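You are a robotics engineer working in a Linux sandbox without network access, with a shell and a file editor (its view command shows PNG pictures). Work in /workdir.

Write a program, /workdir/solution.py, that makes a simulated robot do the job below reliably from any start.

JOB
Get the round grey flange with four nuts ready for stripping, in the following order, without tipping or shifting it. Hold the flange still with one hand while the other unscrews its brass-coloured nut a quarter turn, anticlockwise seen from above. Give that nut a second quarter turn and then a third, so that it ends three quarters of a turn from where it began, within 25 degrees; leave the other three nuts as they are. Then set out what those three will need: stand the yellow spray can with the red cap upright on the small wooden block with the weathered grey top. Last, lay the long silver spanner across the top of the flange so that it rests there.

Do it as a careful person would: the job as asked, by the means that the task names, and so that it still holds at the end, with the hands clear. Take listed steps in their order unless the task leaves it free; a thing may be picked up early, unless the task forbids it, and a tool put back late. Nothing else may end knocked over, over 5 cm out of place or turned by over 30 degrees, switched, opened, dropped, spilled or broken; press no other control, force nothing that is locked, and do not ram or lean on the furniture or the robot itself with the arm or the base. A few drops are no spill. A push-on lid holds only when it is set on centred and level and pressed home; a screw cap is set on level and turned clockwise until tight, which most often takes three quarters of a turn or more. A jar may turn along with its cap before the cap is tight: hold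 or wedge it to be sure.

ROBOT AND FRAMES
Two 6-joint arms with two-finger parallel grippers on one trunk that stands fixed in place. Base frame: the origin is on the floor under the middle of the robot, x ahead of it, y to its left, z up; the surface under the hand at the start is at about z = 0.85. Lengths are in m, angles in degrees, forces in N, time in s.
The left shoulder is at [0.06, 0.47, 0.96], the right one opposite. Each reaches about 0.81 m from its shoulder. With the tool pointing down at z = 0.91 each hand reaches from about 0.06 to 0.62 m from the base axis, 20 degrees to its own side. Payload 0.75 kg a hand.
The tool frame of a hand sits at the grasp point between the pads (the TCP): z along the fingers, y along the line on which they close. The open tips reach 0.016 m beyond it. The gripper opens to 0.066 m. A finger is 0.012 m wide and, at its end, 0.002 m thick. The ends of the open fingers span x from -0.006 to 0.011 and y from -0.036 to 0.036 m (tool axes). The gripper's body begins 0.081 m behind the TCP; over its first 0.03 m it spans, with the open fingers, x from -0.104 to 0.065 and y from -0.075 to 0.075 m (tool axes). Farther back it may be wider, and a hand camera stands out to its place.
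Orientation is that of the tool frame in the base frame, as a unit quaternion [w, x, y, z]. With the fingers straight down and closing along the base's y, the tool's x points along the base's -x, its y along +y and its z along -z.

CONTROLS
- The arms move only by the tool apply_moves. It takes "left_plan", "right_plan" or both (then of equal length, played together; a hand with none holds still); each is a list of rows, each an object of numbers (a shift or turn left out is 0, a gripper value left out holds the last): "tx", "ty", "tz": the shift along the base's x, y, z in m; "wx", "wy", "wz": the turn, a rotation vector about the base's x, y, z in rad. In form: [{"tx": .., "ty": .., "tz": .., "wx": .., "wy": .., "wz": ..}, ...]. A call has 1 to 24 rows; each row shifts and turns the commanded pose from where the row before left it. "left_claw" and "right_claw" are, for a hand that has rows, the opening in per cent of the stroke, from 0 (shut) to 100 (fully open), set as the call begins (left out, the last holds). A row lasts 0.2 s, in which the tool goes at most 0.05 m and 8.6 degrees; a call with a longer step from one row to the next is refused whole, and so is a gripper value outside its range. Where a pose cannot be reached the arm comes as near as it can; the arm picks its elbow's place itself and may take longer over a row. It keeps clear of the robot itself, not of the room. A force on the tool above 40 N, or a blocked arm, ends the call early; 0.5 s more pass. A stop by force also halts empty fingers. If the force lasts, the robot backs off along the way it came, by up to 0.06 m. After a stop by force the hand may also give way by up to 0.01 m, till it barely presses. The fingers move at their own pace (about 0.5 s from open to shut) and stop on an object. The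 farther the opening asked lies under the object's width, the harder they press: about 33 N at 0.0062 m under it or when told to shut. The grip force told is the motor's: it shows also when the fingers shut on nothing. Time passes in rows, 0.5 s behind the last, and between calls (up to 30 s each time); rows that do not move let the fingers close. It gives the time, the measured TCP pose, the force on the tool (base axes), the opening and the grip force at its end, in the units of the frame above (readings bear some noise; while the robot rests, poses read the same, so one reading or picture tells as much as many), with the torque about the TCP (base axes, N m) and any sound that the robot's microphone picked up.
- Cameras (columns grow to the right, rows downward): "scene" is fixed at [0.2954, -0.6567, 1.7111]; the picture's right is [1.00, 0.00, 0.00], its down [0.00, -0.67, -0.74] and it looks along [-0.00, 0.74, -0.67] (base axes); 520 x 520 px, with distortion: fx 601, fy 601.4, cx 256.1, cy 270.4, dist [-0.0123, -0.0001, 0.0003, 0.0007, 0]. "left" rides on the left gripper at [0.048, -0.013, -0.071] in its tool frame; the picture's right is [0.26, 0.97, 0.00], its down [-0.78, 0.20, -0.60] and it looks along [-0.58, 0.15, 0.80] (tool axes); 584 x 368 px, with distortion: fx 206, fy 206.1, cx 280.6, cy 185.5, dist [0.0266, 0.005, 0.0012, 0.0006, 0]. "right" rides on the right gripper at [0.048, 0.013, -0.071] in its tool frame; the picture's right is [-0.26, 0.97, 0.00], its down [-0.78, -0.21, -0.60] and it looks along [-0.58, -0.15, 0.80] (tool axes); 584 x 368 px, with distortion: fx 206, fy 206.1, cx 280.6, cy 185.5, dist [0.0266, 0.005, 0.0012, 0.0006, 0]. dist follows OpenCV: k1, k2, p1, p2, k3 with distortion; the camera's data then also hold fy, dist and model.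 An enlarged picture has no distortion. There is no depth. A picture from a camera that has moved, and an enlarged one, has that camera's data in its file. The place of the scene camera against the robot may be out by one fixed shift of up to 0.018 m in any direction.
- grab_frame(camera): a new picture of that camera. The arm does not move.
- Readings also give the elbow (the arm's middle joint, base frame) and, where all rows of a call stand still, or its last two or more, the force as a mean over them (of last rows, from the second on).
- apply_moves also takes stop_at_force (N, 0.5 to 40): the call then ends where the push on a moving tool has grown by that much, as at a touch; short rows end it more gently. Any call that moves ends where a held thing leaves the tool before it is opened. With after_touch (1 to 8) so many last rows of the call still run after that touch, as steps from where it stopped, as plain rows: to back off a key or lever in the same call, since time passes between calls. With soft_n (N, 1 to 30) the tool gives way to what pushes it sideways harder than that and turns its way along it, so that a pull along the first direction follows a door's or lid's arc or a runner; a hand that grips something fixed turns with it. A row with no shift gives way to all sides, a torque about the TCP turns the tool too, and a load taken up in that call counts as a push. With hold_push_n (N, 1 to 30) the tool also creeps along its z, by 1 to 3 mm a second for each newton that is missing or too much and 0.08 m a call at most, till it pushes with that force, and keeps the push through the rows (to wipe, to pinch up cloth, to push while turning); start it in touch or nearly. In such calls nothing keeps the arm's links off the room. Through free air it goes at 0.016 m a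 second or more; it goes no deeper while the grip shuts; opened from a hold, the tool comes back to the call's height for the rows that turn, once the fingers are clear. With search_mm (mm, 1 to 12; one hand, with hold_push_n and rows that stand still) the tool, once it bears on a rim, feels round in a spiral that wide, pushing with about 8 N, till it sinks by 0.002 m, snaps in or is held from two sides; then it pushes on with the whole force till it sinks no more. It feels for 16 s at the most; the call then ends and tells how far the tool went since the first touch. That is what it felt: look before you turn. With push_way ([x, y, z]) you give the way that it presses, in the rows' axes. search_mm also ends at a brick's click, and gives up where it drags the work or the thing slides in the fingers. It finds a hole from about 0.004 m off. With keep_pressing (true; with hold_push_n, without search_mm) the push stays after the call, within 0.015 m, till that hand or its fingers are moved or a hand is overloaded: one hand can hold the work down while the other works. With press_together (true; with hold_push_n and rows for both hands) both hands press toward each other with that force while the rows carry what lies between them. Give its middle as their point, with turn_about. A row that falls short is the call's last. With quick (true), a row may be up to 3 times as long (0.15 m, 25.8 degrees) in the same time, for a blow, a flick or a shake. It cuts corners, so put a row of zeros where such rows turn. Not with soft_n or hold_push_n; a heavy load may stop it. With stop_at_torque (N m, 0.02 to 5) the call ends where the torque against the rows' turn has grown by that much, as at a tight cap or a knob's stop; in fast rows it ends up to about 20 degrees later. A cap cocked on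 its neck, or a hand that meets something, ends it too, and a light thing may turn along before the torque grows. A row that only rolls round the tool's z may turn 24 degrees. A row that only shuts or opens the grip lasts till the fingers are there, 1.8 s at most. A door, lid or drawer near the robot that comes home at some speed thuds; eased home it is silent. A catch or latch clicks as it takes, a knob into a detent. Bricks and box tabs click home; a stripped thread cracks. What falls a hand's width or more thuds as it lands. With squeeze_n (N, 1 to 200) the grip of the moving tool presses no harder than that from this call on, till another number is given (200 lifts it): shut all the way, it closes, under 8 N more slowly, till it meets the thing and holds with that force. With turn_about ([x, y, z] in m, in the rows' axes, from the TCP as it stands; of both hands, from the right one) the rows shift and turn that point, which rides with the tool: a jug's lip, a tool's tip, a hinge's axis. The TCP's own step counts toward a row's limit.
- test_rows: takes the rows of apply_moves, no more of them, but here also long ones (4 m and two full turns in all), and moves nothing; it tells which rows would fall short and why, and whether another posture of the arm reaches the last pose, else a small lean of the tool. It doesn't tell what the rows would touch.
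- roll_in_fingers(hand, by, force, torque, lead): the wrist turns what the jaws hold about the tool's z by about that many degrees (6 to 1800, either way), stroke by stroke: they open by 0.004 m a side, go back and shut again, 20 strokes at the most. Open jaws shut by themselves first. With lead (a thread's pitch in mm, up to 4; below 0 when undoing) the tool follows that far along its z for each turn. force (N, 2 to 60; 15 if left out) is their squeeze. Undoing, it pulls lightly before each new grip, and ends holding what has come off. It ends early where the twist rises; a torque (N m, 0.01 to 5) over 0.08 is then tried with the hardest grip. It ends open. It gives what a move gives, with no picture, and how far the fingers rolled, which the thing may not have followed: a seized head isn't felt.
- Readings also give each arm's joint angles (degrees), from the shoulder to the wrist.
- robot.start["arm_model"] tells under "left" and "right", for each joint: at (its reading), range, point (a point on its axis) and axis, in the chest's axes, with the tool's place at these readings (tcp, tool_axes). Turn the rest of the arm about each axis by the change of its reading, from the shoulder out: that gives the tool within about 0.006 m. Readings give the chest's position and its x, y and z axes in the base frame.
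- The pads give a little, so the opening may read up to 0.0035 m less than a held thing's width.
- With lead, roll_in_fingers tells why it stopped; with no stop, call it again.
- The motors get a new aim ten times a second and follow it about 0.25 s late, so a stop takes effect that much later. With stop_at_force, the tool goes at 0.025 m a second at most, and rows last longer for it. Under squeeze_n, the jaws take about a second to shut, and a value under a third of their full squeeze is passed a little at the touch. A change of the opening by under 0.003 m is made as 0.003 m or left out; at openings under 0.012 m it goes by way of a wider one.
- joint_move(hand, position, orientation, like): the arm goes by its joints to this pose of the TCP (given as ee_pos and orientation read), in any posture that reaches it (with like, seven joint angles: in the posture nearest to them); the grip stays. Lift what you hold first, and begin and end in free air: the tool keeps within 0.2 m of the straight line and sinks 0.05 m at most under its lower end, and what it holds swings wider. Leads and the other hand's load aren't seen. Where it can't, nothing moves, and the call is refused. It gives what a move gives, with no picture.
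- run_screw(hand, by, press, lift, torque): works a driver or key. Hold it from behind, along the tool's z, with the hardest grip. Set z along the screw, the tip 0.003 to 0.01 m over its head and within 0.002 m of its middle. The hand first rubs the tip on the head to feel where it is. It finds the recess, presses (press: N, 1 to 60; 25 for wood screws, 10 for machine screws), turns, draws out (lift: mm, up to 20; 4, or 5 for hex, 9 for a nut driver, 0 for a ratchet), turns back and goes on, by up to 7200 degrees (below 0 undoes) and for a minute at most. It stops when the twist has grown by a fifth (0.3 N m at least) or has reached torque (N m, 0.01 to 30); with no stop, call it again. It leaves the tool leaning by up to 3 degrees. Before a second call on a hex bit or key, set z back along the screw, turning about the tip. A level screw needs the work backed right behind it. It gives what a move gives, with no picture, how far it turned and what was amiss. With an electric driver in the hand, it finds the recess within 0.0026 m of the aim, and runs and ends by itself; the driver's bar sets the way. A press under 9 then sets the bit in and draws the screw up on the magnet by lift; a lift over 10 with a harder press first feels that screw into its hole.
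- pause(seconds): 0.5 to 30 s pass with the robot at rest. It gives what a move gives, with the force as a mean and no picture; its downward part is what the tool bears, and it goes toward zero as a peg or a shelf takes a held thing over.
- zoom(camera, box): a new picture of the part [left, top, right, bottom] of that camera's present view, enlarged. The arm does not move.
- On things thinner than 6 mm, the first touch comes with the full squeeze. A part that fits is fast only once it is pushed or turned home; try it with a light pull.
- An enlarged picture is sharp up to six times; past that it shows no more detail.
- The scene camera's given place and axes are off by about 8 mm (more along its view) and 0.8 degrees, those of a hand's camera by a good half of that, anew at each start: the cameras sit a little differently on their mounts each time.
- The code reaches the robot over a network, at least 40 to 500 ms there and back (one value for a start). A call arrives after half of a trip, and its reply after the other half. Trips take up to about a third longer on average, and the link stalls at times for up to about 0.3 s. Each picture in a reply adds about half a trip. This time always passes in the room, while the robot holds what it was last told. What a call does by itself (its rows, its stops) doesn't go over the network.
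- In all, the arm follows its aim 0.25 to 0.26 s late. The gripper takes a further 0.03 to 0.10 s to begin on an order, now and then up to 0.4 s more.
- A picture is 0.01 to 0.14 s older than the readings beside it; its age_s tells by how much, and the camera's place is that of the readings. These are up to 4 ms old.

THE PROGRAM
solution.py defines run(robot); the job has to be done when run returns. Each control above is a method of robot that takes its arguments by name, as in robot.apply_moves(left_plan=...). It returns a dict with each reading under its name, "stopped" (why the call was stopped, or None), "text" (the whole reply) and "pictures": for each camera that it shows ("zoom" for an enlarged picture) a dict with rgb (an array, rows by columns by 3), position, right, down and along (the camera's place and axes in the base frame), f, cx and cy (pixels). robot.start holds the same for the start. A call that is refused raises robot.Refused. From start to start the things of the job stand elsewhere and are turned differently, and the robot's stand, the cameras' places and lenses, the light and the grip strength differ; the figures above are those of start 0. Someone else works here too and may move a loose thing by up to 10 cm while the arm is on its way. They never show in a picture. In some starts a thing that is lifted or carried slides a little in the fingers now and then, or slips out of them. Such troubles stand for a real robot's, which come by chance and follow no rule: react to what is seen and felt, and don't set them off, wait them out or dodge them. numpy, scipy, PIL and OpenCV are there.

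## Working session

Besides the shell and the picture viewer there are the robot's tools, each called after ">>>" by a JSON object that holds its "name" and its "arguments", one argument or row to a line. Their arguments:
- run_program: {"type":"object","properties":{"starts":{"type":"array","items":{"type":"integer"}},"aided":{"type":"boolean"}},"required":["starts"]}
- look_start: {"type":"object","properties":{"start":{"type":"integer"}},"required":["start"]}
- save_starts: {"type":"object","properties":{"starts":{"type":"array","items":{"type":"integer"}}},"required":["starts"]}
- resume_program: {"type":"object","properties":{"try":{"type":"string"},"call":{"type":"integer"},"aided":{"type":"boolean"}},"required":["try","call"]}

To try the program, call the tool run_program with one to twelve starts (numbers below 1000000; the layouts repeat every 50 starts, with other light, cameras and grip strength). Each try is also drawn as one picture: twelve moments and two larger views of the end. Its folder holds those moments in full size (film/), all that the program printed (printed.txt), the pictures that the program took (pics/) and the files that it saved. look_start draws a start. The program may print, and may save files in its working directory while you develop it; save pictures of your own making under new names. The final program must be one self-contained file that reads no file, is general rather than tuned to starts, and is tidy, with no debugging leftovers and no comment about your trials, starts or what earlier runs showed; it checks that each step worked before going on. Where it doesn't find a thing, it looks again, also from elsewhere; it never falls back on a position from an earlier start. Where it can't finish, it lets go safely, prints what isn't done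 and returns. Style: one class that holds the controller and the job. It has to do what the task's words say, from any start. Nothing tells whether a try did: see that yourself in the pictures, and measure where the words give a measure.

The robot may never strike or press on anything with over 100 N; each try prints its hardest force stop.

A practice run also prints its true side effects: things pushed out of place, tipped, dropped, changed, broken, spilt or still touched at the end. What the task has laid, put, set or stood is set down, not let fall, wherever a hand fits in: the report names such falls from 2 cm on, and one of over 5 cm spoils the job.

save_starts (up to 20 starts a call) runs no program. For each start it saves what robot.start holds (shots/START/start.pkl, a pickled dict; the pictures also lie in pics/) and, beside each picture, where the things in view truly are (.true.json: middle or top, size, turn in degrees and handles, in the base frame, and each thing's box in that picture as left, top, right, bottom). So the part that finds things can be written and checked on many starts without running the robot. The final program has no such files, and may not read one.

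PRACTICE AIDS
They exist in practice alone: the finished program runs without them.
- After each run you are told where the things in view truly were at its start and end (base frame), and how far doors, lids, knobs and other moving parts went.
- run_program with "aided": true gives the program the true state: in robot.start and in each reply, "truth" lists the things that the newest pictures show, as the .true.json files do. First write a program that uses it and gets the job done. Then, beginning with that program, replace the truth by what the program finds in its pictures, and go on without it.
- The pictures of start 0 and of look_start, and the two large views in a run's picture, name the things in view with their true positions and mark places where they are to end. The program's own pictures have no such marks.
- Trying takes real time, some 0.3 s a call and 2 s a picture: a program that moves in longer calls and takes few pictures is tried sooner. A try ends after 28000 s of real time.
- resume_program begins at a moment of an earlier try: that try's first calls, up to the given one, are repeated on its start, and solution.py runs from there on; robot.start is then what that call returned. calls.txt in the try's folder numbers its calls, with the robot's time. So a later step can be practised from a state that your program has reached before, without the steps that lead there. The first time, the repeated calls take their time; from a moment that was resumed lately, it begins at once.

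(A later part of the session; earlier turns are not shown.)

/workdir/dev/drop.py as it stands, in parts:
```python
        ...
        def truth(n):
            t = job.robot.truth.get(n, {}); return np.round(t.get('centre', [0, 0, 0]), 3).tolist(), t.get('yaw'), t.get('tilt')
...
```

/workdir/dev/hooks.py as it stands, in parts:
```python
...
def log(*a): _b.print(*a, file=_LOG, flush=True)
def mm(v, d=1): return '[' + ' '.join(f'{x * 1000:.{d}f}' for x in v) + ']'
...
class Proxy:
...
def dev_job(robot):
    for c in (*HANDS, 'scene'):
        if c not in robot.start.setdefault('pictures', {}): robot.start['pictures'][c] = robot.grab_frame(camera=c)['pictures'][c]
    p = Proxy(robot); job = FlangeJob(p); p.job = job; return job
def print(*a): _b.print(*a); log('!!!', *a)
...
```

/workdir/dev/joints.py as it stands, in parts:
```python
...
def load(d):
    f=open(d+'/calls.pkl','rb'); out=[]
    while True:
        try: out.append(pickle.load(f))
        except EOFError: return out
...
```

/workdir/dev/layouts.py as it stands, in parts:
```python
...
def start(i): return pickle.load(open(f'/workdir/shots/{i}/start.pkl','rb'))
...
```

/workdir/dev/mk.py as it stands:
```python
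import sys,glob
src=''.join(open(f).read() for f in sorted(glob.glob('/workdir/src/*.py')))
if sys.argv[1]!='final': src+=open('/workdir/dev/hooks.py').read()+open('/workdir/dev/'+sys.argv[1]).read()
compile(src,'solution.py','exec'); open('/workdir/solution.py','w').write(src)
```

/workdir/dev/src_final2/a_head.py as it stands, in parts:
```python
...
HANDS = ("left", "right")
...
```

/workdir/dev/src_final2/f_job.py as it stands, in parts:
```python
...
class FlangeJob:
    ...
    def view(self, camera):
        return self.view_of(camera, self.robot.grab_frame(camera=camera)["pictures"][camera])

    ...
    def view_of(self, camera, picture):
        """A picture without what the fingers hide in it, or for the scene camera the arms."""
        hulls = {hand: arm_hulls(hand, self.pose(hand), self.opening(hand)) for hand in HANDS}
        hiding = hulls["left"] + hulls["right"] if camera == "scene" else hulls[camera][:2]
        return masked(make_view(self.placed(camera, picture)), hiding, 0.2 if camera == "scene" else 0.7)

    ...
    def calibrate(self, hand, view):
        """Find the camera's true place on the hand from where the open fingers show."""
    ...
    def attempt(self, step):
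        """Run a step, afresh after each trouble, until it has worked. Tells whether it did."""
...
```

>>> {"name": "run_program", "arguments": {
  "starts": [702,757,813,866,919,973,1029,1082,1136,1188]
}}

```text
start 702: the program ran to its end; ended at 357 s after 230 calls; force stops 0; side effects: none; picture: runs/047_start702/film.png
truly, at the start (base frame, m): bolted pipe flange middle [0.49, 0.148, 0.867], turned -120.0 degrees; brass flange nut middle [0.542, 0.162, 0.896], turned to 1080.0 degrees (shut 0.0, open 1440.0); rust remover middle [0.335, -0.303, 0.967], turned -4.0 degrees; weathered block middle [0.262, -0.039, 0.87], turned -119.0 degrees; bench spanner middle [0.304, 0.401, 0.853], turned 50.0 degrees; black flange nut middle [0.438, 0.134, 0.891], turned to -0.0 degrees (shut 0.0, open 1440.0); outer nail middle [0.54, -0.03, 0.93], slid to 0.0 (shut 0.0, open 0.03); inner nail middle [0.54, -0.1, 0.93], slid to 0.0 (shut 0.0, open 0.03); nut collar middle [0.438, 0.134, 0.885], slid to -0.0 (shut -0.001, open 0.009); zinc flange nut middle [0.476, 0.2, 0.891], turned to -0.0 degrees (shut 0.0, open 1440.0); nut collar middle [0.476, 0.2, 0.885], slid to -0.0 (shut -0.001, open 0.009); rusty flange nut middle [0.504, 0.096, 0.891], turned to -0.0 degrees (shut 0.0, open 1440.0); nut collar middle [0.504, 0.096, 0.885], slid to -0.0 (shut -0.001, open 0.009); black screw middle [0.54, -0.19, 0.902], slid to 0.029 (shut 0.0, open 0.029); pine trial beam middle [0.54, -0.19, 0.885], turned 90.0 degrees; nut collar middle [0.542, 0.162, 0.89], slid to 0.0053 (shut -0.001, open 0.009)
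truly, at the end (base frame, m): bolted pipe flange middle [0.488, 0.15, 0.867], turned -118.0 degrees; brass flange nut middle [0.539, 0.166, 0.898], turned to 1349.4 degrees (shut 0.0, open 1440.0); rust remover middle [0.266, -0.04, 1.008], turned 34.0 degrees; weathered block middle [0.262, -0.039, 0.87], turned -119.0 degrees; bench spanner middle [0.486, 0.145, 0.887], turned -109.0 degrees; impact wrench socket middle [0.568, -0.622, 1.087], turned to 0.0 degrees (shut 0.0, open 360.0); impact driver chuck middle [0.606, -0.732, 1.087], turned to 0.0 degrees (shut 0.0, open 360.0); trigger middle [0.641, -0.624, 1.029], slid to -0.0 (shut 0.0, open 0.008); zinc flange nut middle [0.472, 0.202, 0.891], turned to -0.0 degrees (shut 0.0, open 1440.0); nut collar middle [0.472, 0.202, 0.885], slid to -0.0 (shut -0.001, open 0.009); bracket with rivet middle [0.53, 0.39, 0.885], turned 90.0 degrees; impact wrench middle [0.666, -0.625, 1.019], turned 178.0 degrees; black flange nut middle [0.436, 0.134, 0.891], turned to -0.0 degrees (shut 0.0, open 1440.0); first brass screw middle [0.54, -0.35, 0.931], slid to 0.0 (shut 0.0, open 0.029); nut collar middle [0.436, 0.134, 0.885], slid to -0.0 (shut -0.001, open 0.009); cordless riveter middle [0.65, -0.515, 1.012], turned -179.0 degrees
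truly, parts that move: brass flange nut turns from 0 (shut) to 1440 (open) degrees: 1080 at the start, 1079.8 to 1349.4 on the way, 1349.4 at the end; black flange nut turns from 0 (shut) to 1440 (open) degrees: -0 at the start, -0 to -0 on the way, -0 at the end; outer nail slides from 0 (shut) to 30 (open) mm: 0 at the start, 0 to 0 on the way, 0 at the end; inner nail slides from 0 (shut) to 30 (open) mm: 0 at the start, 0 to 0 on the way, 0 at the end; nut collar slides from -1 (shut) to 9 (open) mm: -0 at the start, -0 to 6.6 on the way, -0 at the end; zinc flange nut turns from 0 (shut) to 1440 (open) degrees: -0 at the start, -0 to -0 on the way, -0 at the end; rusty flange nut turns from 0 (shut) to 1440 (open) degrees: -0 at the start, -0 to -0 on the way, -0 at the end; black screw slides from 0 (shut) to 29 (open) mm: 29 at the start, 29 to 29 on the way, 29 at the end
Done: the nut is turned by 271 degrees, the can and the spanner are set out.

start 757: the program ran to its end; ended at 416 s after 257 calls; force stops 0; side effects: none; picture: runs/047_start757/film.png
truly, at the start (base frame, m): bolted pipe flange middle [0.553, 0.119, 0.867], turned 90.0 degrees; brass flange nut middle [0.515, 0.081, 0.896], turned to 1080.0 degrees (shut 0.0, open 1440.0); rust remover middle [0.42, -0.241, 0.967], turned -78.0 degrees; weathered block middle [0.396, -0.09, 0.87], turned -46.0 degrees; bench spanner middle [0.318, 0.364, 0.853], turned -7.0 degrees; rusty flange nut middle [0.515, 0.157, 0.891], turned to -0.0 degrees (shut 0.0, open 1440.0); nut collar middle [0.515, 0.157, 0.885], slid to -0.0 (shut -0.001, open 0.009); inner nail middle [0.54, -0.1, 0.93], slid to 0.0 (shut 0.0, open 0.03); outer nail middle [0.54, -0.03, 0.93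], slid to 0.0 (shut 0.0, open 0.03); nut collar middle [0.515, 0.081, 0.89], slid to 0.0053 (shut -0.001, open 0.009); black screw middle [0.54, -0.19, 0.902], slid to 0.029 (shut 0.0, open 0.029); second brass screw middle [0.54, -0.27, 0.931], slid to 0.0 (shut 0.0, open 0.029); pine trial beam middle [0.54, -0.19, 0.885], turned 90.0 degrees; black flange nut middle [0.591, 0.157, 0.891], turned to -0.0 degrees (shut 0.0, open 1440.0); nut collar middle [0.591, 0.157, 0.885], slid to -0.0 (shut -0.001, open 0.009); zinc flange nut middle [0.591, 0.081, 0.891], turned to -0.0 degrees (shut 0.0, open 1440.0)
truly, at the end (base frame, m): bolted pipe flange middle [0.554, 0.119, 0.867], turned 89.0 degrees; brass flange nut middle [0.515, 0.081, 0.898], turned to 1349.4 degrees (shut 0.0, open 1440.0); rust remover middle [0.397, -0.088, 1.007], turned -60.0 degrees; weathered block middle [0.396, -0.09, 0.87], turned -46.0 degrees; bench spanner middle [0.541, 0.122, 0.887], turned -2.0 degrees; impact wrench socket middle [0.568, -0.622, 1.087], turned to 0.0 degrees (shut 0.0, open 360.0); impact driver chuck middle [0.606, -0.732, 1.087], turned to 0.0 degrees (shut 0.0, open 360.0); trigger middle [0.641, -0.624, 1.029], slid to -0.0 (shut 0.0, open 0.008); bracket with rivet middle [0.53, 0.39, 0.885], turned 90.0 degrees; impact wrench middle [0.666, -0.625, 1.019], turned 178.0 degrees; first brass screw middle [0.54, -0.35, 0.931], slid to 0.0 (shut 0.0, open 0.029); cordless drill chuck middle [0.586, -0.838, 1.087], turned to 0.0 degrees (shut 0.0, open 360.0); trigger middle [0.641, -0.734, 1.029], slid to -0.0 (shut 0.0, open 0.008); rusty flange nut middle [0.516, 0.157, 0.891], turned to -0.0 degrees (shut 0.0, open 1440.0); direction switch middle [0.662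, -0.741, 1.051], slid to 0.006 (shut -0.006, open 0.006); nut collar middle [0.516, 0.157, 0.885], slid to -0.0 (shut -0.001, open 0.009)
truly, parts that move: brass flange nut turns from 0 (shut) to 1440 (open) degrees: 1080 at the start, 1079.8 to 1350 on the way, 1349.4 at the end; rusty flange nut turns from 0 (shut) to 1440 (open) degrees: -0 at the start, -0 to -0 on the way, -0 at the end; nut collar slides from -1 (shut) to 9 (open) mm: -0 at the start, -0 to 6.6 on the way, -0 at the end; inner nail slides from 0 (shut) to 30 (open) mm: 0 at the start, 0 to 0 on the way, 0 at the end; outer nail slides from 0 (shut) to 30 (open) mm: 0 at the start, 0 to 0 on the way, 0 at the end; black screw slides from 0 (shut) to 29 (open) mm: 29 at the start, 29 to 29 on the way, 29 at the end; second brass screw slides from 0 (shut) to 29 (open) mm: 0 at the start, 0 to 0 on the way, 0 at the end; black flange nut turns from 0 (shut) to 1440 (open) degrees: -0 at the start, -0 to -0 on the way, -0 at the end
Done: the nut is turned by 271 degrees, the can and the spanner are set out.

start 813: the program ran to its end; ended at 387 s after 218 calls; force stops 0; side effects: none; picture: runs/047_start813/film.png
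truly, at the start (base frame, m): bolted pipe flange middle [0.535, 0.148, 0.867], turned -34.0 degrees; brass flange nut middle [0.525, 0.201, 0.896], turned to 1080.0 degrees (shut 0.0, open 1440.0); rust remover middle [0.377, -0.356, 0.967], turned 19.0 degrees; weathered block middle [0.297, -0.027, 0.87], turned -46.0 degrees; bench spanner middle [0.256, 0.319, 0.853], turned 110.0 degrees; zinc flange nut middle [0.482, 0.138, 0.891], turned to -0.0 degrees (shut 0.0, open 1440.0); nut collar middle [0.482, 0.138, 0.885], slid to -0.0 (shut -0.001, open 0.009); nut collar middle [0.525, 0.201, 0.89], slid to 0.0053 (shut -0.001, open 0.009); impact wrench socket middle [0.568, -0.622, 1.087], turned to 0.0 degrees (shut 0.0, open 360.0); first brass screw middle [0.54, -0.35, 0.931], slid to 0.0 (shut 0.0, open 0.029); black flange nut middle [0.545, 0.095, 0.891], turned to -0.0 degrees (shut 0.0, open 1440.0); bracket with rivet middle [0.53, 0.39, 0.885], turned 90.0 degrees; nut collar middle [0.545, 0.095, 0.885], slid to -0.0 (shut -0.001, open 0.009); rusty flange nut middle [0.588, 0.158, 0.891], turned to -0.0 degrees (shut 0.0, open 1440.0); trigger middle [0.641, -0.516, 1.029], slid to -0.0 (shut 0.0, open 0.008); nut collar middle [0.588, 0.158, 0.885], slid to -0.0 (shut -0.001, open 0.009)
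truly, at the end (base frame, m): bolted pipe flange middle [0.534, 0.149, 0.867], turned -34.0 degrees; brass flange nut middle [0.524, 0.202, 0.898], turned to 1347.1 degrees (shut 0.0, open 1440.0); rust remover middle [0.301, -0.025, 1.008], turned 62.0 degrees; weathered block middle [0.297, -0.027, 0.87], turned -46.0 degrees; bench spanner middle [0.532, 0.151, 0.887], turned 147.0 degrees; impact wrench socket middle [0.568, -0.622, 1.087], turned to 0.0 degrees (shut 0.0, open 360.0); impact driver chuck middle [0.606, -0.732, 1.087], turned to 0.0 degrees (shut 0.0, open 360.0); trigger middle [0.641, -0.624, 1.029], slid to -0.0 (shut 0.0, open 0.008); bracket with rivet middle [0.53, 0.39, 0.885], turned 90.0 degrees; impact wrench middle [0.666, -0.625, 1.019], turned 178.0 degrees; nut collar middle [0.524, 0.202, 0.892], slid to 0.0065 (shut -0.001, open 0.009); first brass screw middle [0.54, -0.35, 0.931], slid to 0.0 (shut 0.0, open 0.029); cordless drill chuck middle [0.586, -0.838, 1.087], turned to 0.0 degrees (shut 0.0, open 360.0); cordless riveter middle [0.65, -0.515, 1.012], turned -179.0 degrees; trigger middle [0.641, -0.734, 1.029], slid to -0.0 (shut 0.0, open 0.008); zinc flange nut middle [0.481, 0.138, 0.891], turned to -0.0 degrees (shut 0.0, open 1440.0)
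truly, parts that move: brass flange nut turns from 0 (shut) to 1440 (open) degrees: 1080 at the start, 1079.6 to 1347.1 on the way, 1347.1 at the end; zinc flange nut turns from 0 (shut) to 1440 (open) degrees: -0 at the start, -0 to -0 on the way, -0 at the end; nut collar slides from -1 (shut) to 9 (open) mm: -0 at the start, -0 to 6.5 on the way, 6.5 at the end; impact wrench socket turns from 0 (shut) to 360 (open) degrees: 0 at the start, 0 to 0 on the way, 0 at the end; first brass screw slides from 0 (shut) to 29 (open) mm: 0 at the start, 0 to 0 on the way, 0 at the end; black flange nut turns from 0 (shut) to 1440 (open) degrees: -0 at the start, -0 to -0 on the way, -0 at the end; rusty flange nut turns from 0 (shut) to 1440 (open) degrees: -0 at the start, -0 to -0 on the way, -0 at the end; trigger slides from 0 (shut) to 8 (open) mm: -0 at the start, -0 to -0 on the way, -0 at the end
Done: the nut is turned by 265 degrees, the can and the spanner are set out.

start 866: the program ran to its end; ended at 421 s after 235 calls; force stops 0; side effects: none; picture: runs/047_start866/film.png
truly, at the start (base frame, m): bolted pipe flange middle [0.562, 0.113, 0.867], turned -12.0 degrees; brass flange nut middle [0.533, 0.158, 0.896], turned to 1080.0 degrees (shut 0.0, open 1440.0); rust remover middle [0.463, -0.224, 0.967], turned 116.0 degrees; weathered block middle [0.332, -0.227, 0.87], turned -111.0 degrees; bench spanner middle [0.315, 0.237, 0.853], turned -98.0 degrees; outer nail middle [0.59, -0.08, 0.93], slid to 0.0 (shut 0.0, open 0.03); inner nail middle [0.59, -0.15, 0.93], slid to 0.0 (shut 0.0, open 0.03); zinc flange nut middle [0.517, 0.084, 0.891], turned to -0.0 degrees (shut 0.0, open 1440.0); nut collar middle [0.517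, 0.084, 0.885], slid to -0.0 (shut -0.001, open 0.009); terminal board middle [0.57, 0.72, 0.863], turned 90.0 degrees; black screw middle [0.59, -0.24, 0.902], slid to 0.029 (shut 0.0, open 0.029); cable splice middle [0.56, 0.52, 0.857], turned 90.0 degrees; pine trial beam middle [0.59, -0.24, 0.885], turned 90.0 degrees; second brass screw middle [0.59, -0.32, 0.931], slid to 0.0 (shut 0.0, open 0.029)
truly, at the end (base frame, m): bolted pipe flange middle [0.559, 0.115, 0.867], turned -10.0 degrees; brass flange nut middle [0.529, 0.16, 0.898], turned to 1349.5 degrees (shut 0.0, open 1440.0); rust remover middle [0.331, -0.23, 1.008], turned 127.0 degrees; weathered block middle [0.332, -0.227, 0.87], turned -111.0 degrees; bench spanner middle [0.557, 0.116, 0.887], turned -11.0 degrees; impact wrench socket middle [0.618, -0.672, 1.087], turned to 0.0 degrees (shut 0.0, open 360.0); first brass screw middle [0.59, -0.4, 0.931], slid to 0.0 (shut 0.0, open 0.029); impact driver chuck middle [0.656, -0.782, 1.087], turned to 0.0 degrees (shut 0.0, open 360.0); bracket with rivet middle [0.58, 0.34, 0.885], turned 90.0 degrees; trigger middle [0.691, -0.674, 1.029], slid to -0.0 (shut 0.0, open 0.008); nut collar middle [0.529, 0.16, 0.892], slid to 0.0066 (shut -0.001, open 0.009); cable splice middle [0.56, 0.52, 0.857], turned 90.0 degrees; second brass screw middle [0.59, -0.32, 0.931], slid to 0.0 (shut 0.0, open 0.029); cordless riveter middle [0.7, -0.565, 1.012], turned -179.0 degrees; impact wrench middle [0.716, -0.675, 1.019], turned 178.0 degrees
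truly, parts that move: brass flange nut turns from 0 (shut) to 1440 (open) degrees: 1080 at the start, 1079.9 to 1349.5 on the way, 1349.5 at the end; outer nail slides from 0 (shut) to 30 (open) mm: 0 at the start, 0 to 0 on the way, 0 at the end; inner nail slides from 0 (shut) to 30 (open) mm: 0 at the start, 0 to 0 on the way, 0 at the end; zinc flange nut turns from 0 (shut) to 1440 (open) degrees: -0 at the start, -0 to -0 on the way, -0 at the end; nut collar slides from -1 (shut) to 9 (open) mm: -0 at the start, -0 to 6.6 on the way, 6.6 at the end; black screw slides from 0 (shut) to 29 (open) mm: 29 at the start, 29 to 29 on the way, 29 at the end; second brass screw slides from 0 (shut) to 29 (open) mm: 0 at the start, 0 to 0 on the way, 0 at the end; first brass screw slides from 0 (shut) to 29 (open) mm: 0 at the start, 0 to 0 on the way, 0 at the end
Done: the nut is turned by 271 degrees, the can and the spanner are set out.

start 919: the program ran to its end; ended at 374 s after 221 calls; force stops 3, the hardest at 40 N; side effects: none; picture: runs/047_start919/film.png
truly, at the start (base frame, m): bolted pipe flange middle [0.513, 0.204, 0.867], turned -86.0 degrees; brass flange nut middle [0.549, 0.245, 0.896], turned to 1080.0 degrees (shut 0.0, open 1440.0); rust remover middle [0.442, -0.244, 0.967], turned 17.0 degrees; weathered block middle [0.304, -0.18, 0.87], turned -136.0 degrees; bench spanner middle [0.315, 0.252, 0.853], turned -79.0 degrees; zinc flange nut middle [0.472, 0.24, 0.891], turned to -0.0 degrees (shut 0.0, open 1440.0); black flange nut middle [0.477, 0.163, 0.891], turned to -0.0 degrees (shut 0.0, open 1440.0); nut collar middle [0.472, 0.24, 0.885], slid to -0.0 (shut -0.001, open 0.009); nut collar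 middle [0.477, 0.163, 0.885], slid to -0.0 (shut -0.001, open 0.009); inner nail middle [0.54, -0.1, 0.93], slid to 0.0 (shut 0.0, open 0.03); outer nail middle [0.54, -0.03, 0.93], slid to 0.0 (shut 0.0, open 0.03); rusty flange nut middle [0.554, 0.168, 0.891], turned to -0.0 degrees (shut 0.0, open 1440.0); black screw middle [0.54, -0.19, 0.902], slid to 0.029 (shut 0.0, open 0.029); pine trial beam middle [0.54, -0.19, 0.885], turned 90.0 degrees; second brass screw middle [0.54, -0.27, 0.931], slid to 0.0 (shut 0.0, open 0.029); bracket with rivet middle [0.53, 0.39, 0.885], turned 90.0 degrees
truly, at the end (base frame, m): bolted pipe flange middle [0.511, 0.204, 0.867], turned -85.0 degrees; brass flange nut middle [0.546, 0.246, 0.898], turned to 1349.0 degrees (shut 0.0, open 1440.0); rust remover middle [0.307, -0.185, 1.008], turned 34.0 degrees; weathered block middle [0.304, -0.18, 0.87], turned -136.0 degrees; bench spanner middle [0.501, 0.205, 0.887], turned 5.0 degrees; impact wrench socket middle [0.568, -0.622, 1.087], turned to 0.0 degrees (shut 0.0, open 360.0); zinc flange nut middle [0.47, 0.239, 0.891], turned to -0.0 degrees (shut 0.0, open 1440.0); impact driver chuck middle [0.606, -0.732, 1.087], turned to 0.0 degrees (shut 0.0, open 360.0); nut collar middle [0.47, 0.239, 0.885], slid to -0.0 (shut -0.001, open 0.009); trigger middle [0.641, -0.624, 1.029], slid to -0.0 (shut 0.0, open 0.008); bracket with rivet middle [0.53, 0.39, 0.885], turned 90.0 degrees; nut collar middle [0.546, 0.246, 0.892], slid to 0.0066 (shut -0.001, open 0.009); black flange nut middle [0.477, 0.163, 0.891], turned to -0.0 degrees (shut 0.0, open 1440.0); nut collar middle [0.477, 0.163, 0.885], slid to -0.0 (shut -0.001, open 0.009); impact wrench middle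 [0.666, -0.625, 1.019], turned 178.0 degrees; first brass screw middle [0.54, -0.35, 0.931], slid to 0.0 (shut 0.0, open 0.029)
truly, parts that move: brass flange nut turns from 0 (shut) to 1440 (open) degrees: 1080 at the start, 1080 to 1349 on the way, 1349 at the end; zinc flange nut turns from 0 (shut) to 1440 (open) degrees: -0 at the start, -0 to -0 on the way, -0 at the end; black flange nut turns from 0 (shut) to 1440 (open) degrees: -0 at the start, -0 to -0 on the way, -0 at the end; nut collar slides from -1 (shut) to 9 (open) mm: -0 at the start, -0 to 6.6 on the way, -0 at the end; inner nail slides from 0 (shut) to 30 (open) mm: 0 at the start, 0 to 0 on the way, 0 at the end; outer nail slides from 0 (shut) to 30 (open) mm: 0 at the start, 0 to 0 on the way, 0 at the end; rusty flange nut turns from 0 (shut) to 1440 (open) degrees: -0 at the start, -0 to -0 on the way, -0 at the end; black screw slides from 0 (shut) to 29 (open) mm: 29 at the start, 29 to 29 on the way, 29 at the end
Done: the nut is turned by 271 degrees, the can and the spanner are set out.

start 973: the program ran to its end; ended at 553 s after 273 calls; force stops 0; side effects: none; picture: runs/047_start973/film.png
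truly, at the start (base frame, m): bolted pipe flange middle [0.558, 0.23, 0.867], turned -2.0 degrees; brass flange nut middle [0.521, 0.269, 0.896], turned to 1080.0 degrees (shut 0.0, open 1440.0); rust remover middle [0.295, -0.249, 0.967], turned -116.0 degrees; weathered block middle [0.367, 0.056, 0.87], turned 43.0 degrees; bench spanner middle [0.426, 0.444, 0.853], turned 88.0 degrees; impact wrench socket middle [0.568, -0.572, 1.087], turned to 0.0 degrees (shut 0.0, open 360.0); zinc flange nut middle [0.519, 0.193, 0.891], turned to -0.0 degrees (shut 0.0, open 1440.0); first brass screw middle [0.54, -0.3, 0.931], slid to 0.0 (shut 0.0, open 0.029); impact driver chuck middle [0.606, -0.682, 1.087], turned to 0.0 degrees (shut 0.0, open 360.0); trigger middle [0.641, -0.574, 1.029], slid to -0.0 (shut 0.0, open 0.008); rusty flange nut middle [0.597, 0.267, 0.891], turned to -0.0 degrees (shut 0.0, open 1440.0); black flange nut middle [0.595, 0.191, 0.891], turned to -0.0 degrees (shut 0.0, open 1440.0); cordless riveter middle [0.65, -0.465, 1.012], turned -179.0 degrees; bracket with rivet middle [0.53, 0.44, 0.885], turned 90.0 degrees; impact wrench middle [0.666, -0.575, 1.019], turned 178.0 degrees; outer nail middle [0.54, 0.02, 0.93], slid to 0.0 (shut 0.0, open 0.03)
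truly, at the end (base frame, m): bolted pipe flange middle [0.558, 0.23, 0.867], turned -2.0 degrees; brass flange nut middle [0.521, 0.269, 0.898], turned to 1351.8 degrees (shut 0.0, open 1440.0); rust remover middle [0.362, 0.051, 1.008], turned -100.0 degrees; weathered block middle [0.359, 0.051, 0.87], turned 43.0 degrees; bench spanner middle [0.558, 0.231, 0.887], turned 78.0 degrees; impact wrench socket middle [0.568, -0.572, 1.087], turned to 0.0 degrees (shut 0.0, open 360.0); impact driver chuck middle [0.606, -0.682, 1.087], turned to 0.0 degrees (shut 0.0, open 360.0); trigger middle [0.641, -0.574, 1.029], slid to -0.0 (shut 0.0, open 0.008); nut collar middle [0.521, 0.269, 0.892], slid to 0.0066 (shut -0.001, open 0.009); cordless drill chuck middle [0.586, -0.788, 1.087], turned to 0.0 degrees (shut 0.0, open 360.0); trigger middle [0.641, -0.466, 1.029], slid to -0.0 (shut 0.0, open 0.008); bracket with rivet middle [0.53, 0.44, 0.885], turned 90.0 degrees; trigger middle [0.641, -0.684, 1.029], slid to -0.0 (shut 0.0, open 0.008); impact wrench middle [0.666, -0.575, 1.019], turned 178.0 degrees; zinc flange nut middle [0.519, 0.193, 0.891], turned to -0.0 degrees (shut 0.0, open 1440.0); direction switch middle [0.662, -0.691, 1.051], slid to 0.006 (shut -0.006, open 0.006)
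truly, parts that move: brass flange nut turns from 0 (shut) to 1440 (open) degrees: 1080 at the start, 1080 to 1351.8 on the way, 1351.8 at the end; impact wrench socket turns from 0 (shut) to 360 (open) degrees: 0 at the start, 0 to 0 on the way, 0 at the end; zinc flange nut turns from 0 (shut) to 1440 (open) degrees: -0 at the start, -0 to -0 on the way, -0 at the end; first brass screw slides from 0 (shut) to 29 (open) mm: 0 at the start, 0 to 0 on the way, 0 at the end; impact driver chuck turns from 0 (shut) to 360 (open) degrees: 0 at the start, 0 to 0 on the way, 0 at the end; trigger slides from 0 (shut) to 8 (open) mm: -0 at the start, -0 to -0 on the way, -0 at the end; rusty flange nut turns from 0 (shut) to 1440 (open) degrees: -0 at the start, -0 to -0 on the way, -0 at the end; black flange nut turns from 0 (shut) to 1440 (open) degrees: -0 at the start, -0 to -0 on the way, -0 at the end
Trouble: the right hand missed the flange.
Done: the nut is turned by 272 degrees, the can and the spanner are set out.

start 1029: the program ran to its end; ended at 377 s after 208 calls; force stops 1, the hardest at 40 N; side effects: none; picture: runs/047_start1029/film.png
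truly, at the start (base frame, m): bolted pipe flange middle [0.56, 0.141, 0.867], turned 123.0 degrees; brass flange nut middle [0.549, 0.088, 0.896], turned to 1080.0 degrees (shut 0.0, open 1440.0); rust remover middle [0.364, -0.336, 0.967], turned 75.0 degrees; weathered block middle [0.299, -0.132, 0.87], turned -67.0 degrees; bench spanner middle [0.321, 0.298, 0.853], turned -99.0 degrees; rusty flange nut middle [0.507, 0.152, 0.891], turned to -0.0 degrees (shut 0.0, open 1440.0); nut collar middle [0.507, 0.152, 0.885], slid to -0.0 (shut -0.001, open 0.009); inner nail middle [0.54, -0.1, 0.93], slid to 0.0 (shut 0.0, open 0.03); outer nail middle [0.54, -0.03, 0.93], slid to 0.0 (shut 0.0, open 0.03); nut collar middle [0.549, 0.088, 0.89], slid to 0.0053 (shut -0.001, open 0.009); black flange nut middle [0.571, 0.194, 0.891], turned to -0.0 degrees (shut 0.0, open 1440.0); nut collar middle [0.571, 0.194, 0.885], slid to -0.0 (shut -0.001, open 0.009); black screw middle [0.54, -0.19, 0.902], slid to 0.029 (shut 0.0, open 0.029); pine trial beam middle [0.54, -0.19, 0.885], turned 90.0 degrees; second brass screw middle [0.54, -0.27, 0.931], slid to 0.0 (shut 0.0, open 0.029); zinc flange nut middle [0.613, 0.13, 0.891], turned to -0.0 degrees (shut 0.0, open 1440.0)
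truly, at the end (base frame, m): bolted pipe flange middle [0.557, 0.141, 0.867], turned 123.0 degrees; brass flange nut middle [0.547, 0.088, 0.898], turned to 1349.3 degrees (shut 0.0, open 1440.0); rust remover middle [0.301, -0.13, 1.008], turned 106.0 degrees; weathered block middle [0.299, -0.132, 0.87], turned -67.0 degrees; bench spanner middle [0.564, 0.14, 0.887], turned -62.0 degrees; impact wrench socket middle [0.568, -0.622, 1.087], turned to 0.0 degrees (shut 0.0, open 360.0); impact driver chuck middle [0.606, -0.732, 1.087], turned to 0.0 degrees (shut 0.0, open 360.0); trigger middle [0.641, -0.624, 1.029], slid to -0.0 (shut 0.0, open 0.008); bracket with rivet middle [0.53, 0.39, 0.885], turned 90.0 degrees; impact wrench middle [0.666, -0.625, 1.019], turned 178.0 degrees; first brass screw middle [0.54, -0.35, 0.931], slid to 0.0 (shut 0.0, open 0.029); cordless riveter middle [0.65, -0.515, 1.012], turned -179.0 degrees; cordless drill chuck middle [0.586, -0.838, 1.087], turned to 0.0 degrees (shut 0.0, open 360.0); trigger middle [0.641, -0.734, 1.029], slid to -0.0 (shut 0.0, open 0.008); direction switch middle [0.662, -0.741, 1.051], slid to 0.006 (shut -0.006, open 0.006); rusty flange nut middle [0.504, 0.152, 0.891], turned to -0.0 degrees (shut 0.0, open 1440.0)
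truly, parts that move: brass flange nut turns from 0 (shut) to 1440 (open) degrees: 1080 at the start, 1080 to 1349.3 on the way, 1349.3 at the end; rusty flange nut turns from 0 (shut) to 1440 (open) degrees: -0 at the start, -0 to -0 on the way, -0 at the end; nut collar slides from -1 (shut) to 9 (open) mm: -0 at the start, -0 to 6.6 on the way, -0 at the end; inner nail slides from 0 (shut) to 30 (open) mm: 0 at the start, 0 to 0 on the way, 0 at the end; outer nail slides from 0 (shut) to 30 (open) mm: 0 at the start, 0 to 0 on the way, 0 at the end; black flange nut turns from 0 (shut) to 1440 (open) degrees: -0 at the start, -0 to -0 on the way, -0 at the end; black screw slides from 0 (shut) to 29 (open) mm: 29 at the start, 29 to 29 on the way, 29 at the end; second brass screw slides from 0 (shut) to 29 (open) mm: 0 at the start, 0 to 0 on the way, 0 at the end
Done: the nut is turned by 271 degrees, the can and the spanner are set out.

start 1082: the program ran to its end; ended at 499 s after 291 calls; force stops 7, the hardest at 40 N; side effects: none; picture: runs/047_start1082/film.png
truly, at the start (base frame, m): bolted pipe flange middle [0.573, 0.121, 0.867], turned -100.0 degrees; brass flange nut middle [0.617, 0.152, 0.896], turned to 1080.0 degrees (shut 0.0, open 1440.0); rust remover middle [0.335, -0.263, 0.967], turned 60.0 degrees; weathered block middle [0.295, 0.0, 0.87], turned 79.0 degrees; bench spanner middle [0.37, 0.316, 0.853], turned -60.0 degrees; outer nail middle [0.54, -0.03, 0.93], slid to 0.0 (shut 0.0, open 0.03); inner nail middle [0.54, -0.1, 0.93], slid to 0.0 (shut 0.0, open 0.03); zinc flange nut middle [0.542, 0.165, 0.891], turned to -0.0 degrees (shut 0.0, open 1440.0); nut collar middle [0.542, 0.165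, 0.885], slid to -0.0 (shut -0.001, open 0.009); black flange nut middle [0.529, 0.09, 0.891], turned to -0.0 degrees (shut 0.0, open 1440.0); nut collar middle [0.529, 0.09, 0.885], slid to -0.0 (shut -0.001, open 0.009); bracket with rivet middle [0.53, 0.39, 0.885], turned 90.0 degrees; black screw middle [0.54, -0.19, 0.902], slid to 0.029 (shut 0.0, open 0.029); pine trial beam middle [0.54, -0.19, 0.885], turned 90.0 degrees; nut collar middle [0.617, 0.152, 0.89], slid to 0.0053 (shut -0.001, open 0.009); second brass screw middle [0.54, -0.27, 0.931], slid to 0.0 (shut 0.0, open 0.029)
truly, at the end (base frame, m): bolted pipe flange middle [0.573, 0.121, 0.867], turned -100.0 degrees; brass flange nut middle [0.617, 0.152, 0.898], turned to 1345.7 degrees (shut 0.0, open 1440.0); rust remover middle [0.297, 0.0, 1.008], turned 86.0 degrees; weathered block middle [0.295, 0.0, 0.87], turned 79.0 degrees; bench spanner middle [0.551, 0.128, 0.887], turned -23.0 degrees; impact wrench socket middle [0.568, -0.622, 1.087], turned to 0.0 degrees (shut 0.0, open 360.0); impact driver chuck middle [0.606, -0.732, 1.087], turned to 0.0 degrees (shut 0.0, open 360.0); trigger middle [0.641, -0.624, 1.029], slid to -0.0 (shut 0.0, open 0.008); bracket with rivet middle [0.53, 0.39, 0.885], turned 90.0 degrees; impact wrench middle [0.666, -0.625, 1.019], turned 178.0 degrees; cordless drill chuck middle [0.586, -0.838, 1.087], turned to 0.0 degrees (shut 0.0, open 360.0); first brass screw middle [0.54, -0.35, 0.931], slid to 0.0 (shut 0.0, open 0.029); trigger middle [0.641, -0.734, 1.029], slid to -0.0 (shut 0.0, open 0.008); cordless riveter middle [0.65, -0.515, 1.012], turned -179.0 degrees; direction switch middle [0.662, -0.741, 1.051], slid to 0.006 (shut -0.006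, open 0.006); zinc flange nut middle [0.542, 0.165, 0.891], turned to -0.0 degrees (shut 0.0, open 1440.0)
truly, parts that move: brass flange nut turns from 0 (shut) to 1440 (open) degrees: 1080 at the start, 1080 to 1346.3 on the way, 1345.7 at the end; outer nail slides from 0 (shut) to 30 (open) mm: 0 at the start, 0 to 0 on the way, 0 at the end; inner nail slides from 0 (shut) to 30 (open) mm: 0 at the start, 0 to 0 on the way, 0 at the end; zinc flange nut turns from 0 (shut) to 1440 (open) degrees: -0 at the start, -0 to -0 on the way, -0 at the end; nut collar slides from -1 (shut) to 9 (open) mm: -0 at the start, -0 to 6.5 on the way, -0 at the end; black flange nut turns from 0 (shut) to 1440 (open) degrees: -0 at the start, -0 to -0 on the way, -0 at the end; black screw slides from 0 (shut) to 29 (open) mm: 29 at the start, 29 to 29 on the way, 29 at the end; second brass screw slides from 0 (shut) to 29 (open) mm: 0 at the start, 0 to 0 on the way, 0 at the end
Done: the nut is turned by 268 degrees, the can and the spanner are set out.

start 1136: the program ran to its end; ended at 338 s after 188 calls; force stops 0; side effects: none; picture: runs/047_start1136/film.png
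truly, at the start (base frame, m): bolted pipe flange middle [0.478, 0.161, 0.867], turned 88.0 degrees; brass flange nut middle [0.439, 0.124, 0.896], turned to 1080.0 degrees (shut 0.0, open 1440.0); rust remover middle [0.39, -0.238, 0.967], turned 82.0 degrees; weathered block middle [0.322, -0.041, 0.87], turned -76.0 degrees; bench spanner middle [0.361, 0.446, 0.853], turned 45.0 degrees; rusty flange nut middle [0.441, 0.2, 0.891], turned to -0.0 degrees (shut 0.0, open 1440.0); nut collar middle [0.441, 0.2, 0.885], slid to -0.0 (shut -0.001, open 0.009); nut collar middle [0.439, 0.124, 0.89], slid to 0.0053 (shut -0.001, open 0.009); impact wrench socket middle [0.568, -0.572, 1.087], turned to 0.0 degrees (shut 0.0, open 360.0); black flange nut middle [0.517, 0.198, 0.891], turned to -0.0 degrees (shut 0.0, open 1440.0); nut collar middle [0.517, 0.198, 0.885], slid to -0.0 (shut -0.001, open 0.009); zinc flange nut middle [0.515, 0.122, 0.891], turned to -0.0 degrees (shut 0.0, open 1440.0); nut collar middle [0.515, 0.122, 0.885], slid to -0.0 (shut -0.001, open 0.009); outer nail middle [0.54, 0.02, 0.93], slid to 0.0 (shut 0.0, open 0.03); trigger middle [0.641, -0.466, 1.029], slid to -0.0 (shut 0.0, open 0.008); first brass screw middle [0.54, -0.3, 0.931], slid to 0.0 (shut 0.0, open 0.029)
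truly, at the end (base frame, m): bolted pipe flange middle [0.477, 0.161, 0.867], turned 88.0 degrees; brass flange nut middle [0.438, 0.124, 0.898], turned to 1350.2 degrees (shut 0.0, open 1440.0); rust remover middle [0.324, -0.039, 1.008], turned 106.0 degrees; weathered block middle [0.322, -0.041, 0.87], turned -76.0 degrees; bench spanner middle [0.475, 0.15, 0.887], turned -104.0 degrees; impact wrench socket middle [0.568, -0.572, 1.087], turned to 0.0 degrees (shut 0.0, open 360.0); impact driver chuck middle [0.606, -0.682, 1.087], turned to 0.0 degrees (shut 0.0, open 360.0); rusty flange nut middle [0.44, 0.2, 0.891], turned to -0.0 degrees (shut 0.0, open 1440.0); nut collar middle [0.44, 0.2, 0.885], slid to -0.0 (shut -0.001, open 0.009); trigger middle [0.641, -0.574, 1.029], slid to -0.0 (shut 0.0, open 0.008); cordless drill chuck middle [0.586, -0.788, 1.087], turned to 0.0 degrees (shut 0.0, open 360.0); trigger middle [0.641, -0.466, 1.029], slid to -0.0 (shut 0.0, open 0.008); bracket with rivet middle [0.53, 0.44, 0.885], turned 90.0 degrees; trigger middle [0.641, -0.684, 1.029], slid to -0.0 (shut 0.0, open 0.008); impact wrench middle [0.666, -0.575, 1.019], turned 178.0 degrees; black flange nut middle [0.517, 0.198, 0.891], turned to -0.0 degrees (shut 0.0, open 1440.0)
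truly, parts that move: brass flange nut turns from 0 (shut) to 1440 (open) degrees: 1080 at the start, 1080 to 1350.2 on the way, 1350.2 at the end; rusty flange nut turns from 0 (shut) to 1440 (open) degrees: -0 at the start, -0 to -0 on the way, -0 at the end; nut collar slides from -1 (shut) to 9 (open) mm: -0 at the start, -0 to 6.6 on the way, -0 at the end; impact wrench socket turns from 0 (shut) to 360 (open) degrees: 0 at the start, 0 to 0 on the way, 0 at the end; black flange nut turns from 0 (shut) to 1440 (open) degrees: -0 at the start, -0 to -0 on the way, -0 at the end; zinc flange nut turns from 0 (shut) to 1440 (open) degrees: -0 at the start, -0 to -0 on the way, -0 at the end; outer nail slides from 0 (shut) to 30 (open) mm: 0 at the start, 0 to 0 on the way, 0 at the end; trigger slides from 0 (shut) to 8 (open) mm: -0 at the start, -0 to -0 on the way, -0 at the end
Done: the nut is turned by 270 degrees, the can and the spanner are set out.

start 1188: the program ran to its end; ended at 410 s after 247 calls; force stops 0; side effects: none; picture: runs/047_start1188/film.png
truly, at the start (base frame, m): bolted pipe flange middle [0.499, 0.144, 0.867], turned -56.0 degrees; brass flange nut middle [0.509, 0.197, 0.896], turned to 1080.0 degrees (shut 0.0, open 1440.0); rust remover middle [0.352, -0.27, 0.967], turned 159.0 degrees; weathered block middle [0.267, -0.133, 0.87], turned 160.0 degrees; bench spanner middle [0.415, 0.438, 0.853], turned -76.0 degrees; zinc flange nut middle [0.446, 0.154, 0.891], turned to -0.0 degrees (shut 0.0, open 1440.0); nut collar middle [0.509, 0.197, 0.89], slid to 0.0053 (shut -0.001, open 0.009); impact wrench socket middle [0.568, -0.622, 1.087], turned to 0.0 degrees (shut 0.0, open 360.0);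 black flange nut middle [0.489, 0.091, 0.891], turned to -0.0 degrees (shut 0.0, open 1440.0); bracket with rivet middle [0.53, 0.39, 0.885], turned 90.0 degrees; rusty flange nut middle [0.552, 0.134, 0.891], turned to -0.0 degrees (shut 0.0, open 1440.0); first brass screw middle [0.54, -0.35, 0.931], slid to 0.0 (shut 0.0, open 0.029); trigger middle [0.641, -0.516, 1.029], slid to -0.0 (shut 0.0, open 0.008); second brass screw middle [0.54, -0.27, 0.931], slid to 0.0 (shut 0.0, open 0.029); trigger middle [0.641, -0.624, 1.029], slid to -0.0 (shut 0.0, open 0.008); cordless riveter middle [0.65, -0.515, 1.012], turned -179.0 degrees
truly, at the end (base frame, m): bolted pipe flange middle [0.495, 0.148, 0.867], turned -52.0 degrees; brass flange nut middle [0.502, 0.201, 0.898], turned to 1349.6 degrees (shut 0.0, open 1440.0); rust remover middle [0.272, -0.132, 1.008], turned 179.0 degrees; weathered block middle [0.267, -0.133, 0.87], turned 160.0 degrees; bench spanner middle [0.498, 0.153, 0.887], turned 43.0 degrees; impact wrench socket middle [0.568, -0.622, 1.087], turned to 0.0 degrees (shut 0.0, open 360.0); impact driver chuck middle [0.606, -0.732, 1.087], turned to 0.0 degrees (shut 0.0, open 360.0); trigger middle [0.641, -0.516, 1.029], slid to -0.0 (shut 0.0, open 0.008); trigger middle [0.641, -0.624, 1.029], slid to -0.0 (shut 0.0, open 0.008); bracket with rivet middle [0.53, 0.39, 0.885], turned 90.0 degrees; zinc flange nut middle [0.442, 0.154, 0.891], turned to -0.0 degrees (shut 0.0, open 1440.0); nut collar middle [0.502, 0.201, 0.892], slid to 0.0066 (shut -0.001, open 0.009); nut collar middle [0.442, 0.154, 0.885], slid to -0.0 (shut -0.001, open 0.009); impact wrench middle [0.666, -0.625, 1.019], turned 178.0 degrees; cordless drill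 chuck middle [0.586, -0.838, 1.087], turned to 0.0 degrees (shut 0.0, open 360.0); first brass screw middle [0.54, -0.35, 0.931], slid to 0.0 (shut 0.0, open 0.029)
truly, parts that move: brass flange nut turns from 0 (shut) to 1440 (open) degrees: 1080 at the start, 1079.4 to 1349.6 on the way, 1349.6 at the end; zinc flange nut turns from 0 (shut) to 1440 (open) degrees: -0 at the start, -0 to -0 on the way, -0 at the end; nut collar slides from -1 (shut) to 9 (open) mm: 5.3 at the start, -0 to 6.6 on the way, -0 at the end; impact wrench socket turns from 0 (shut) to 360 (open) degrees: 0 at the start, 0 to 0 on the way, 0 at the end; black flange nut turns from 0 (shut) to 1440 (open) degrees: -0 at the start, -0 to -0 on the way, -0 at the end; rusty flange nut turns from 0 (shut) to 1440 (open) degrees: -0 at the start, -0 to -0 on the way, -0 at the end; first brass screw slides from 0 (shut) to 29 (open) mm: 0 at the start, 0 to 0 on the way, 0 at the end; trigger slides from 0 (shut) to 8 (open) mm: -0 at the start, -0 to -0 on the way, -0 at the end
Trouble: the spanner is not between the fingers.
Trouble: the spanner is not between the fingers.
Done: the nut is turned by 271 degrees, the can and the spanner are set out.
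```

```bash
cd /workdir && md5sum solution.py
```

```text
68ac689cec9ba380b937767708525080  solution.py
```

```bash
cd /workdir && cat dev/t_shift.py; grep -lE "soft_n|squeeze_n" dev/*.py dev/src_*/*.py; grep -nE "soft_n|squeeze_n" dev/e*.py | cut -c1-220 | head -20; ls runs | awk -F_ '{print $1}' | uniq -c | tr '\n' ' '; ls runs/*/log.txt | wc -l
```

```text
import glob,pickle,numpy as np,sys
for d in sorted(glob.glob('/workdir/runs/0*_start*')):
    if int(d.split('/')[-1][:3])<int(sys.argv[1]): continue
    fs=sorted(glob.glob(d+'/v*.pkl'))
    if len(fs)<2: continue
    a,b=[pickle.load(open(f,'rb'))['truth'].get('bolted pipe flange') for f in (fs[0],fs[-1])]
    if a and b: print(d.split('/')[-1][:3]+'/'+d.split('start')[1], f"{np.linalg.norm(np.subtract(a['centre'],b['centre']))*1000:.0f}mm {b['yaw']-a['yaw']:.0f}d",end='; ')
      1 003       1 004       1 005       4 006       2 007       1 008       4 009       2 010       3 011       6 012       8 013       6 014       6 015       4 016       1 017       1 018       8 019       1 020       8 021       8 022       8 023       6 024       1 025       8 026       4 027       1 028       1 029       3 030       5 031       1 032       4 033       3 034       5 035       5 043       5 044       5 045       2 046      10 047 118
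```

```bash
cd /workdir && python3 dev/t_shift.py 19; echo; python3 - <<'E'
import pickle,glob,numpy as np
f=sorted(glob.glob('/workdir/runs/046_start585/v*.pkl'))[10]
v=pickle.load(open(f,'rb')); print(v['truth']['bolted pipe flange']); print(v['truth']['brass flange nut'])
E
cat > dev/t_creep.py <<'E'
import glob,pickle,sys,numpy as np,os
for d in sys.argv[1:]:
    last=None; print(d)
    for f in sorted(glob.glob(d+'/v*.pkl')):
        v=pickle.load(open(f,'rb')); t=v['truth'].get('bolted pipe flange'); n=v['truth'].get('brass flange nut',{})
        if not t: continue
        s=(tuple(t['centre'][:2]),t['yaw'])
        if s!=last: print('  ',os.path.basename(f),s,n.get('now'))
        last=s
E
python3 dev/t_creep.py runs/046_start585
```

```text
019/12 1mm 1d; 019/13 0mm 0d; 019/15 0mm 0d; 019/18 0mm 0d; 019/19 0mm 0d; 019/20 0mm 0d; 019/22 0mm 0d; 019/9 1mm 0d; 021/15 1mm 1d; 021/19 0mm -1d; 021/24 1mm 1d; 021/25 1mm 1d; 021/27 0mm 0d; 021/28 1mm 1d; 021/29 1mm 0d; 021/30 0mm 0d; 022/0 1mm 2d; 022/1 0mm 0d; 022/23 0mm 0d; 022/26 1mm 1d; 022/31 0mm 1d; 022/32 1mm 2d; 022/33 1mm 1d; 022/34 0mm 0d; 023/50 7mm 7d; 023/52 1mm 1d; 023/53 1mm 1d; 023/54 0mm 0d; 023/55 1mm 1d; 023/57 1mm 0d; 023/58 1mm 0d; 023/73 0mm 0d; 024/50 0mm 0d; 024/60 0mm 0d; 024/61 0mm 0d; 024/66 0mm -1d; 024/71 0mm 0d; 024/73 4mm 3d; 026/123 1mm 1d; 026/56 0mm 0d; 026/59 1mm 0d; 026/62 0mm 0d; 026/63 0mm 0d; 026/64 0mm 1d; 026/66 1mm 0d; 026/67 0mm 0d; 027/52 4mm 3d; 027/59 1mm 0d; 027/63 0mm 0d; 027/70 0mm 0d; 030/57 0mm 0d; 030/61 0mm 0d; 030/70 0mm 0d; 032/35 9mm 5d; 033/35 3mm 0d; 033/67 0mm 0d; 033/82 2mm 2d; 033/85 2mm -1d; 034/135 4mm -1d; 034/79 1mm -1d; 034/85 1mm 0d; 043/136 0mm 0d; 043/313 1mm 1d; 043/407 1mm 0d; 043/425 0mm 0d; 043/43 1mm 1d; 046/585 4mm 2d; 046/593 0mm 0d; 
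{'name': 'bolted pipe flange', 'centre': [0.628, 0.14, 0.867], 'size': [0.15, 0.15, 0.034], 'yaw': -68.0, 'tilt': 0, 'foot_top_z': [0.85, 0.884]}
{'name': 'brass flange nut', 'centre': [0.649, 0.19, 0.896], 'handles': [[0.649, 0.19, 0.896]], 'moves': 'turns', 'axis': [0.0, 0.0, 1.0], 'pivot': [0.649, 0.19, 0.895], 'now': 1080.0, 'shut_open': [0.0, 1440.0]}
runs/046_start585
   v000_left.pkl ((0.628, 0.14), -68.0) 1080.0
   v073_left.pkl ((0.628, 0.143), -67.0) 1167.6
   v104_left.pkl ((0.628, 0.144), -66.0) 1227.9
   v134_left.pkl ((0.629, 0.144), -66.0) 1289.2
```

```bash
cd /workdir && cat > dev/nut.py <<'E'
_note = Proxy.note
def note(s, r):
    _note(s, r)
    t = s.truth.get('bolted pipe flange')
    if t:
        now = (t['centre'][0], t['centre'][1], t['yaw'])
        if now != getattr(s, '_fl', None) if '_fl' in s.__dict__ else True: log('  = FLANGE', now)
        s.__dict__['_fl'] = now
Proxy.note = note
def run(robot):
    try:
        job = dev_job(robot)
        for hand in HANDS:
            job.calibrate(hand, job.view_of(hand, job.robot.start["pictures"][hand]))
        a = dict(job.robot.truth['bolted pipe flange'])
        done = job.attempt(job.turn_nut); job.attempt(job.withdraw); job.view('scene')
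        b = job.robot.truth['bolted pipe flange']
        print('nut', done, round(job.turned), 'creep', mm(np.subtract(b['centre'], a['centre'])[:2], 0), b['yaw'] - a['yaw'])
    except Exception as e:
        import traceback; log(traceback.format_exc()); print('CRASH', repr(e)[:150])
E
python3 dev/mk.py nut.py
```

```text
(no output)
```

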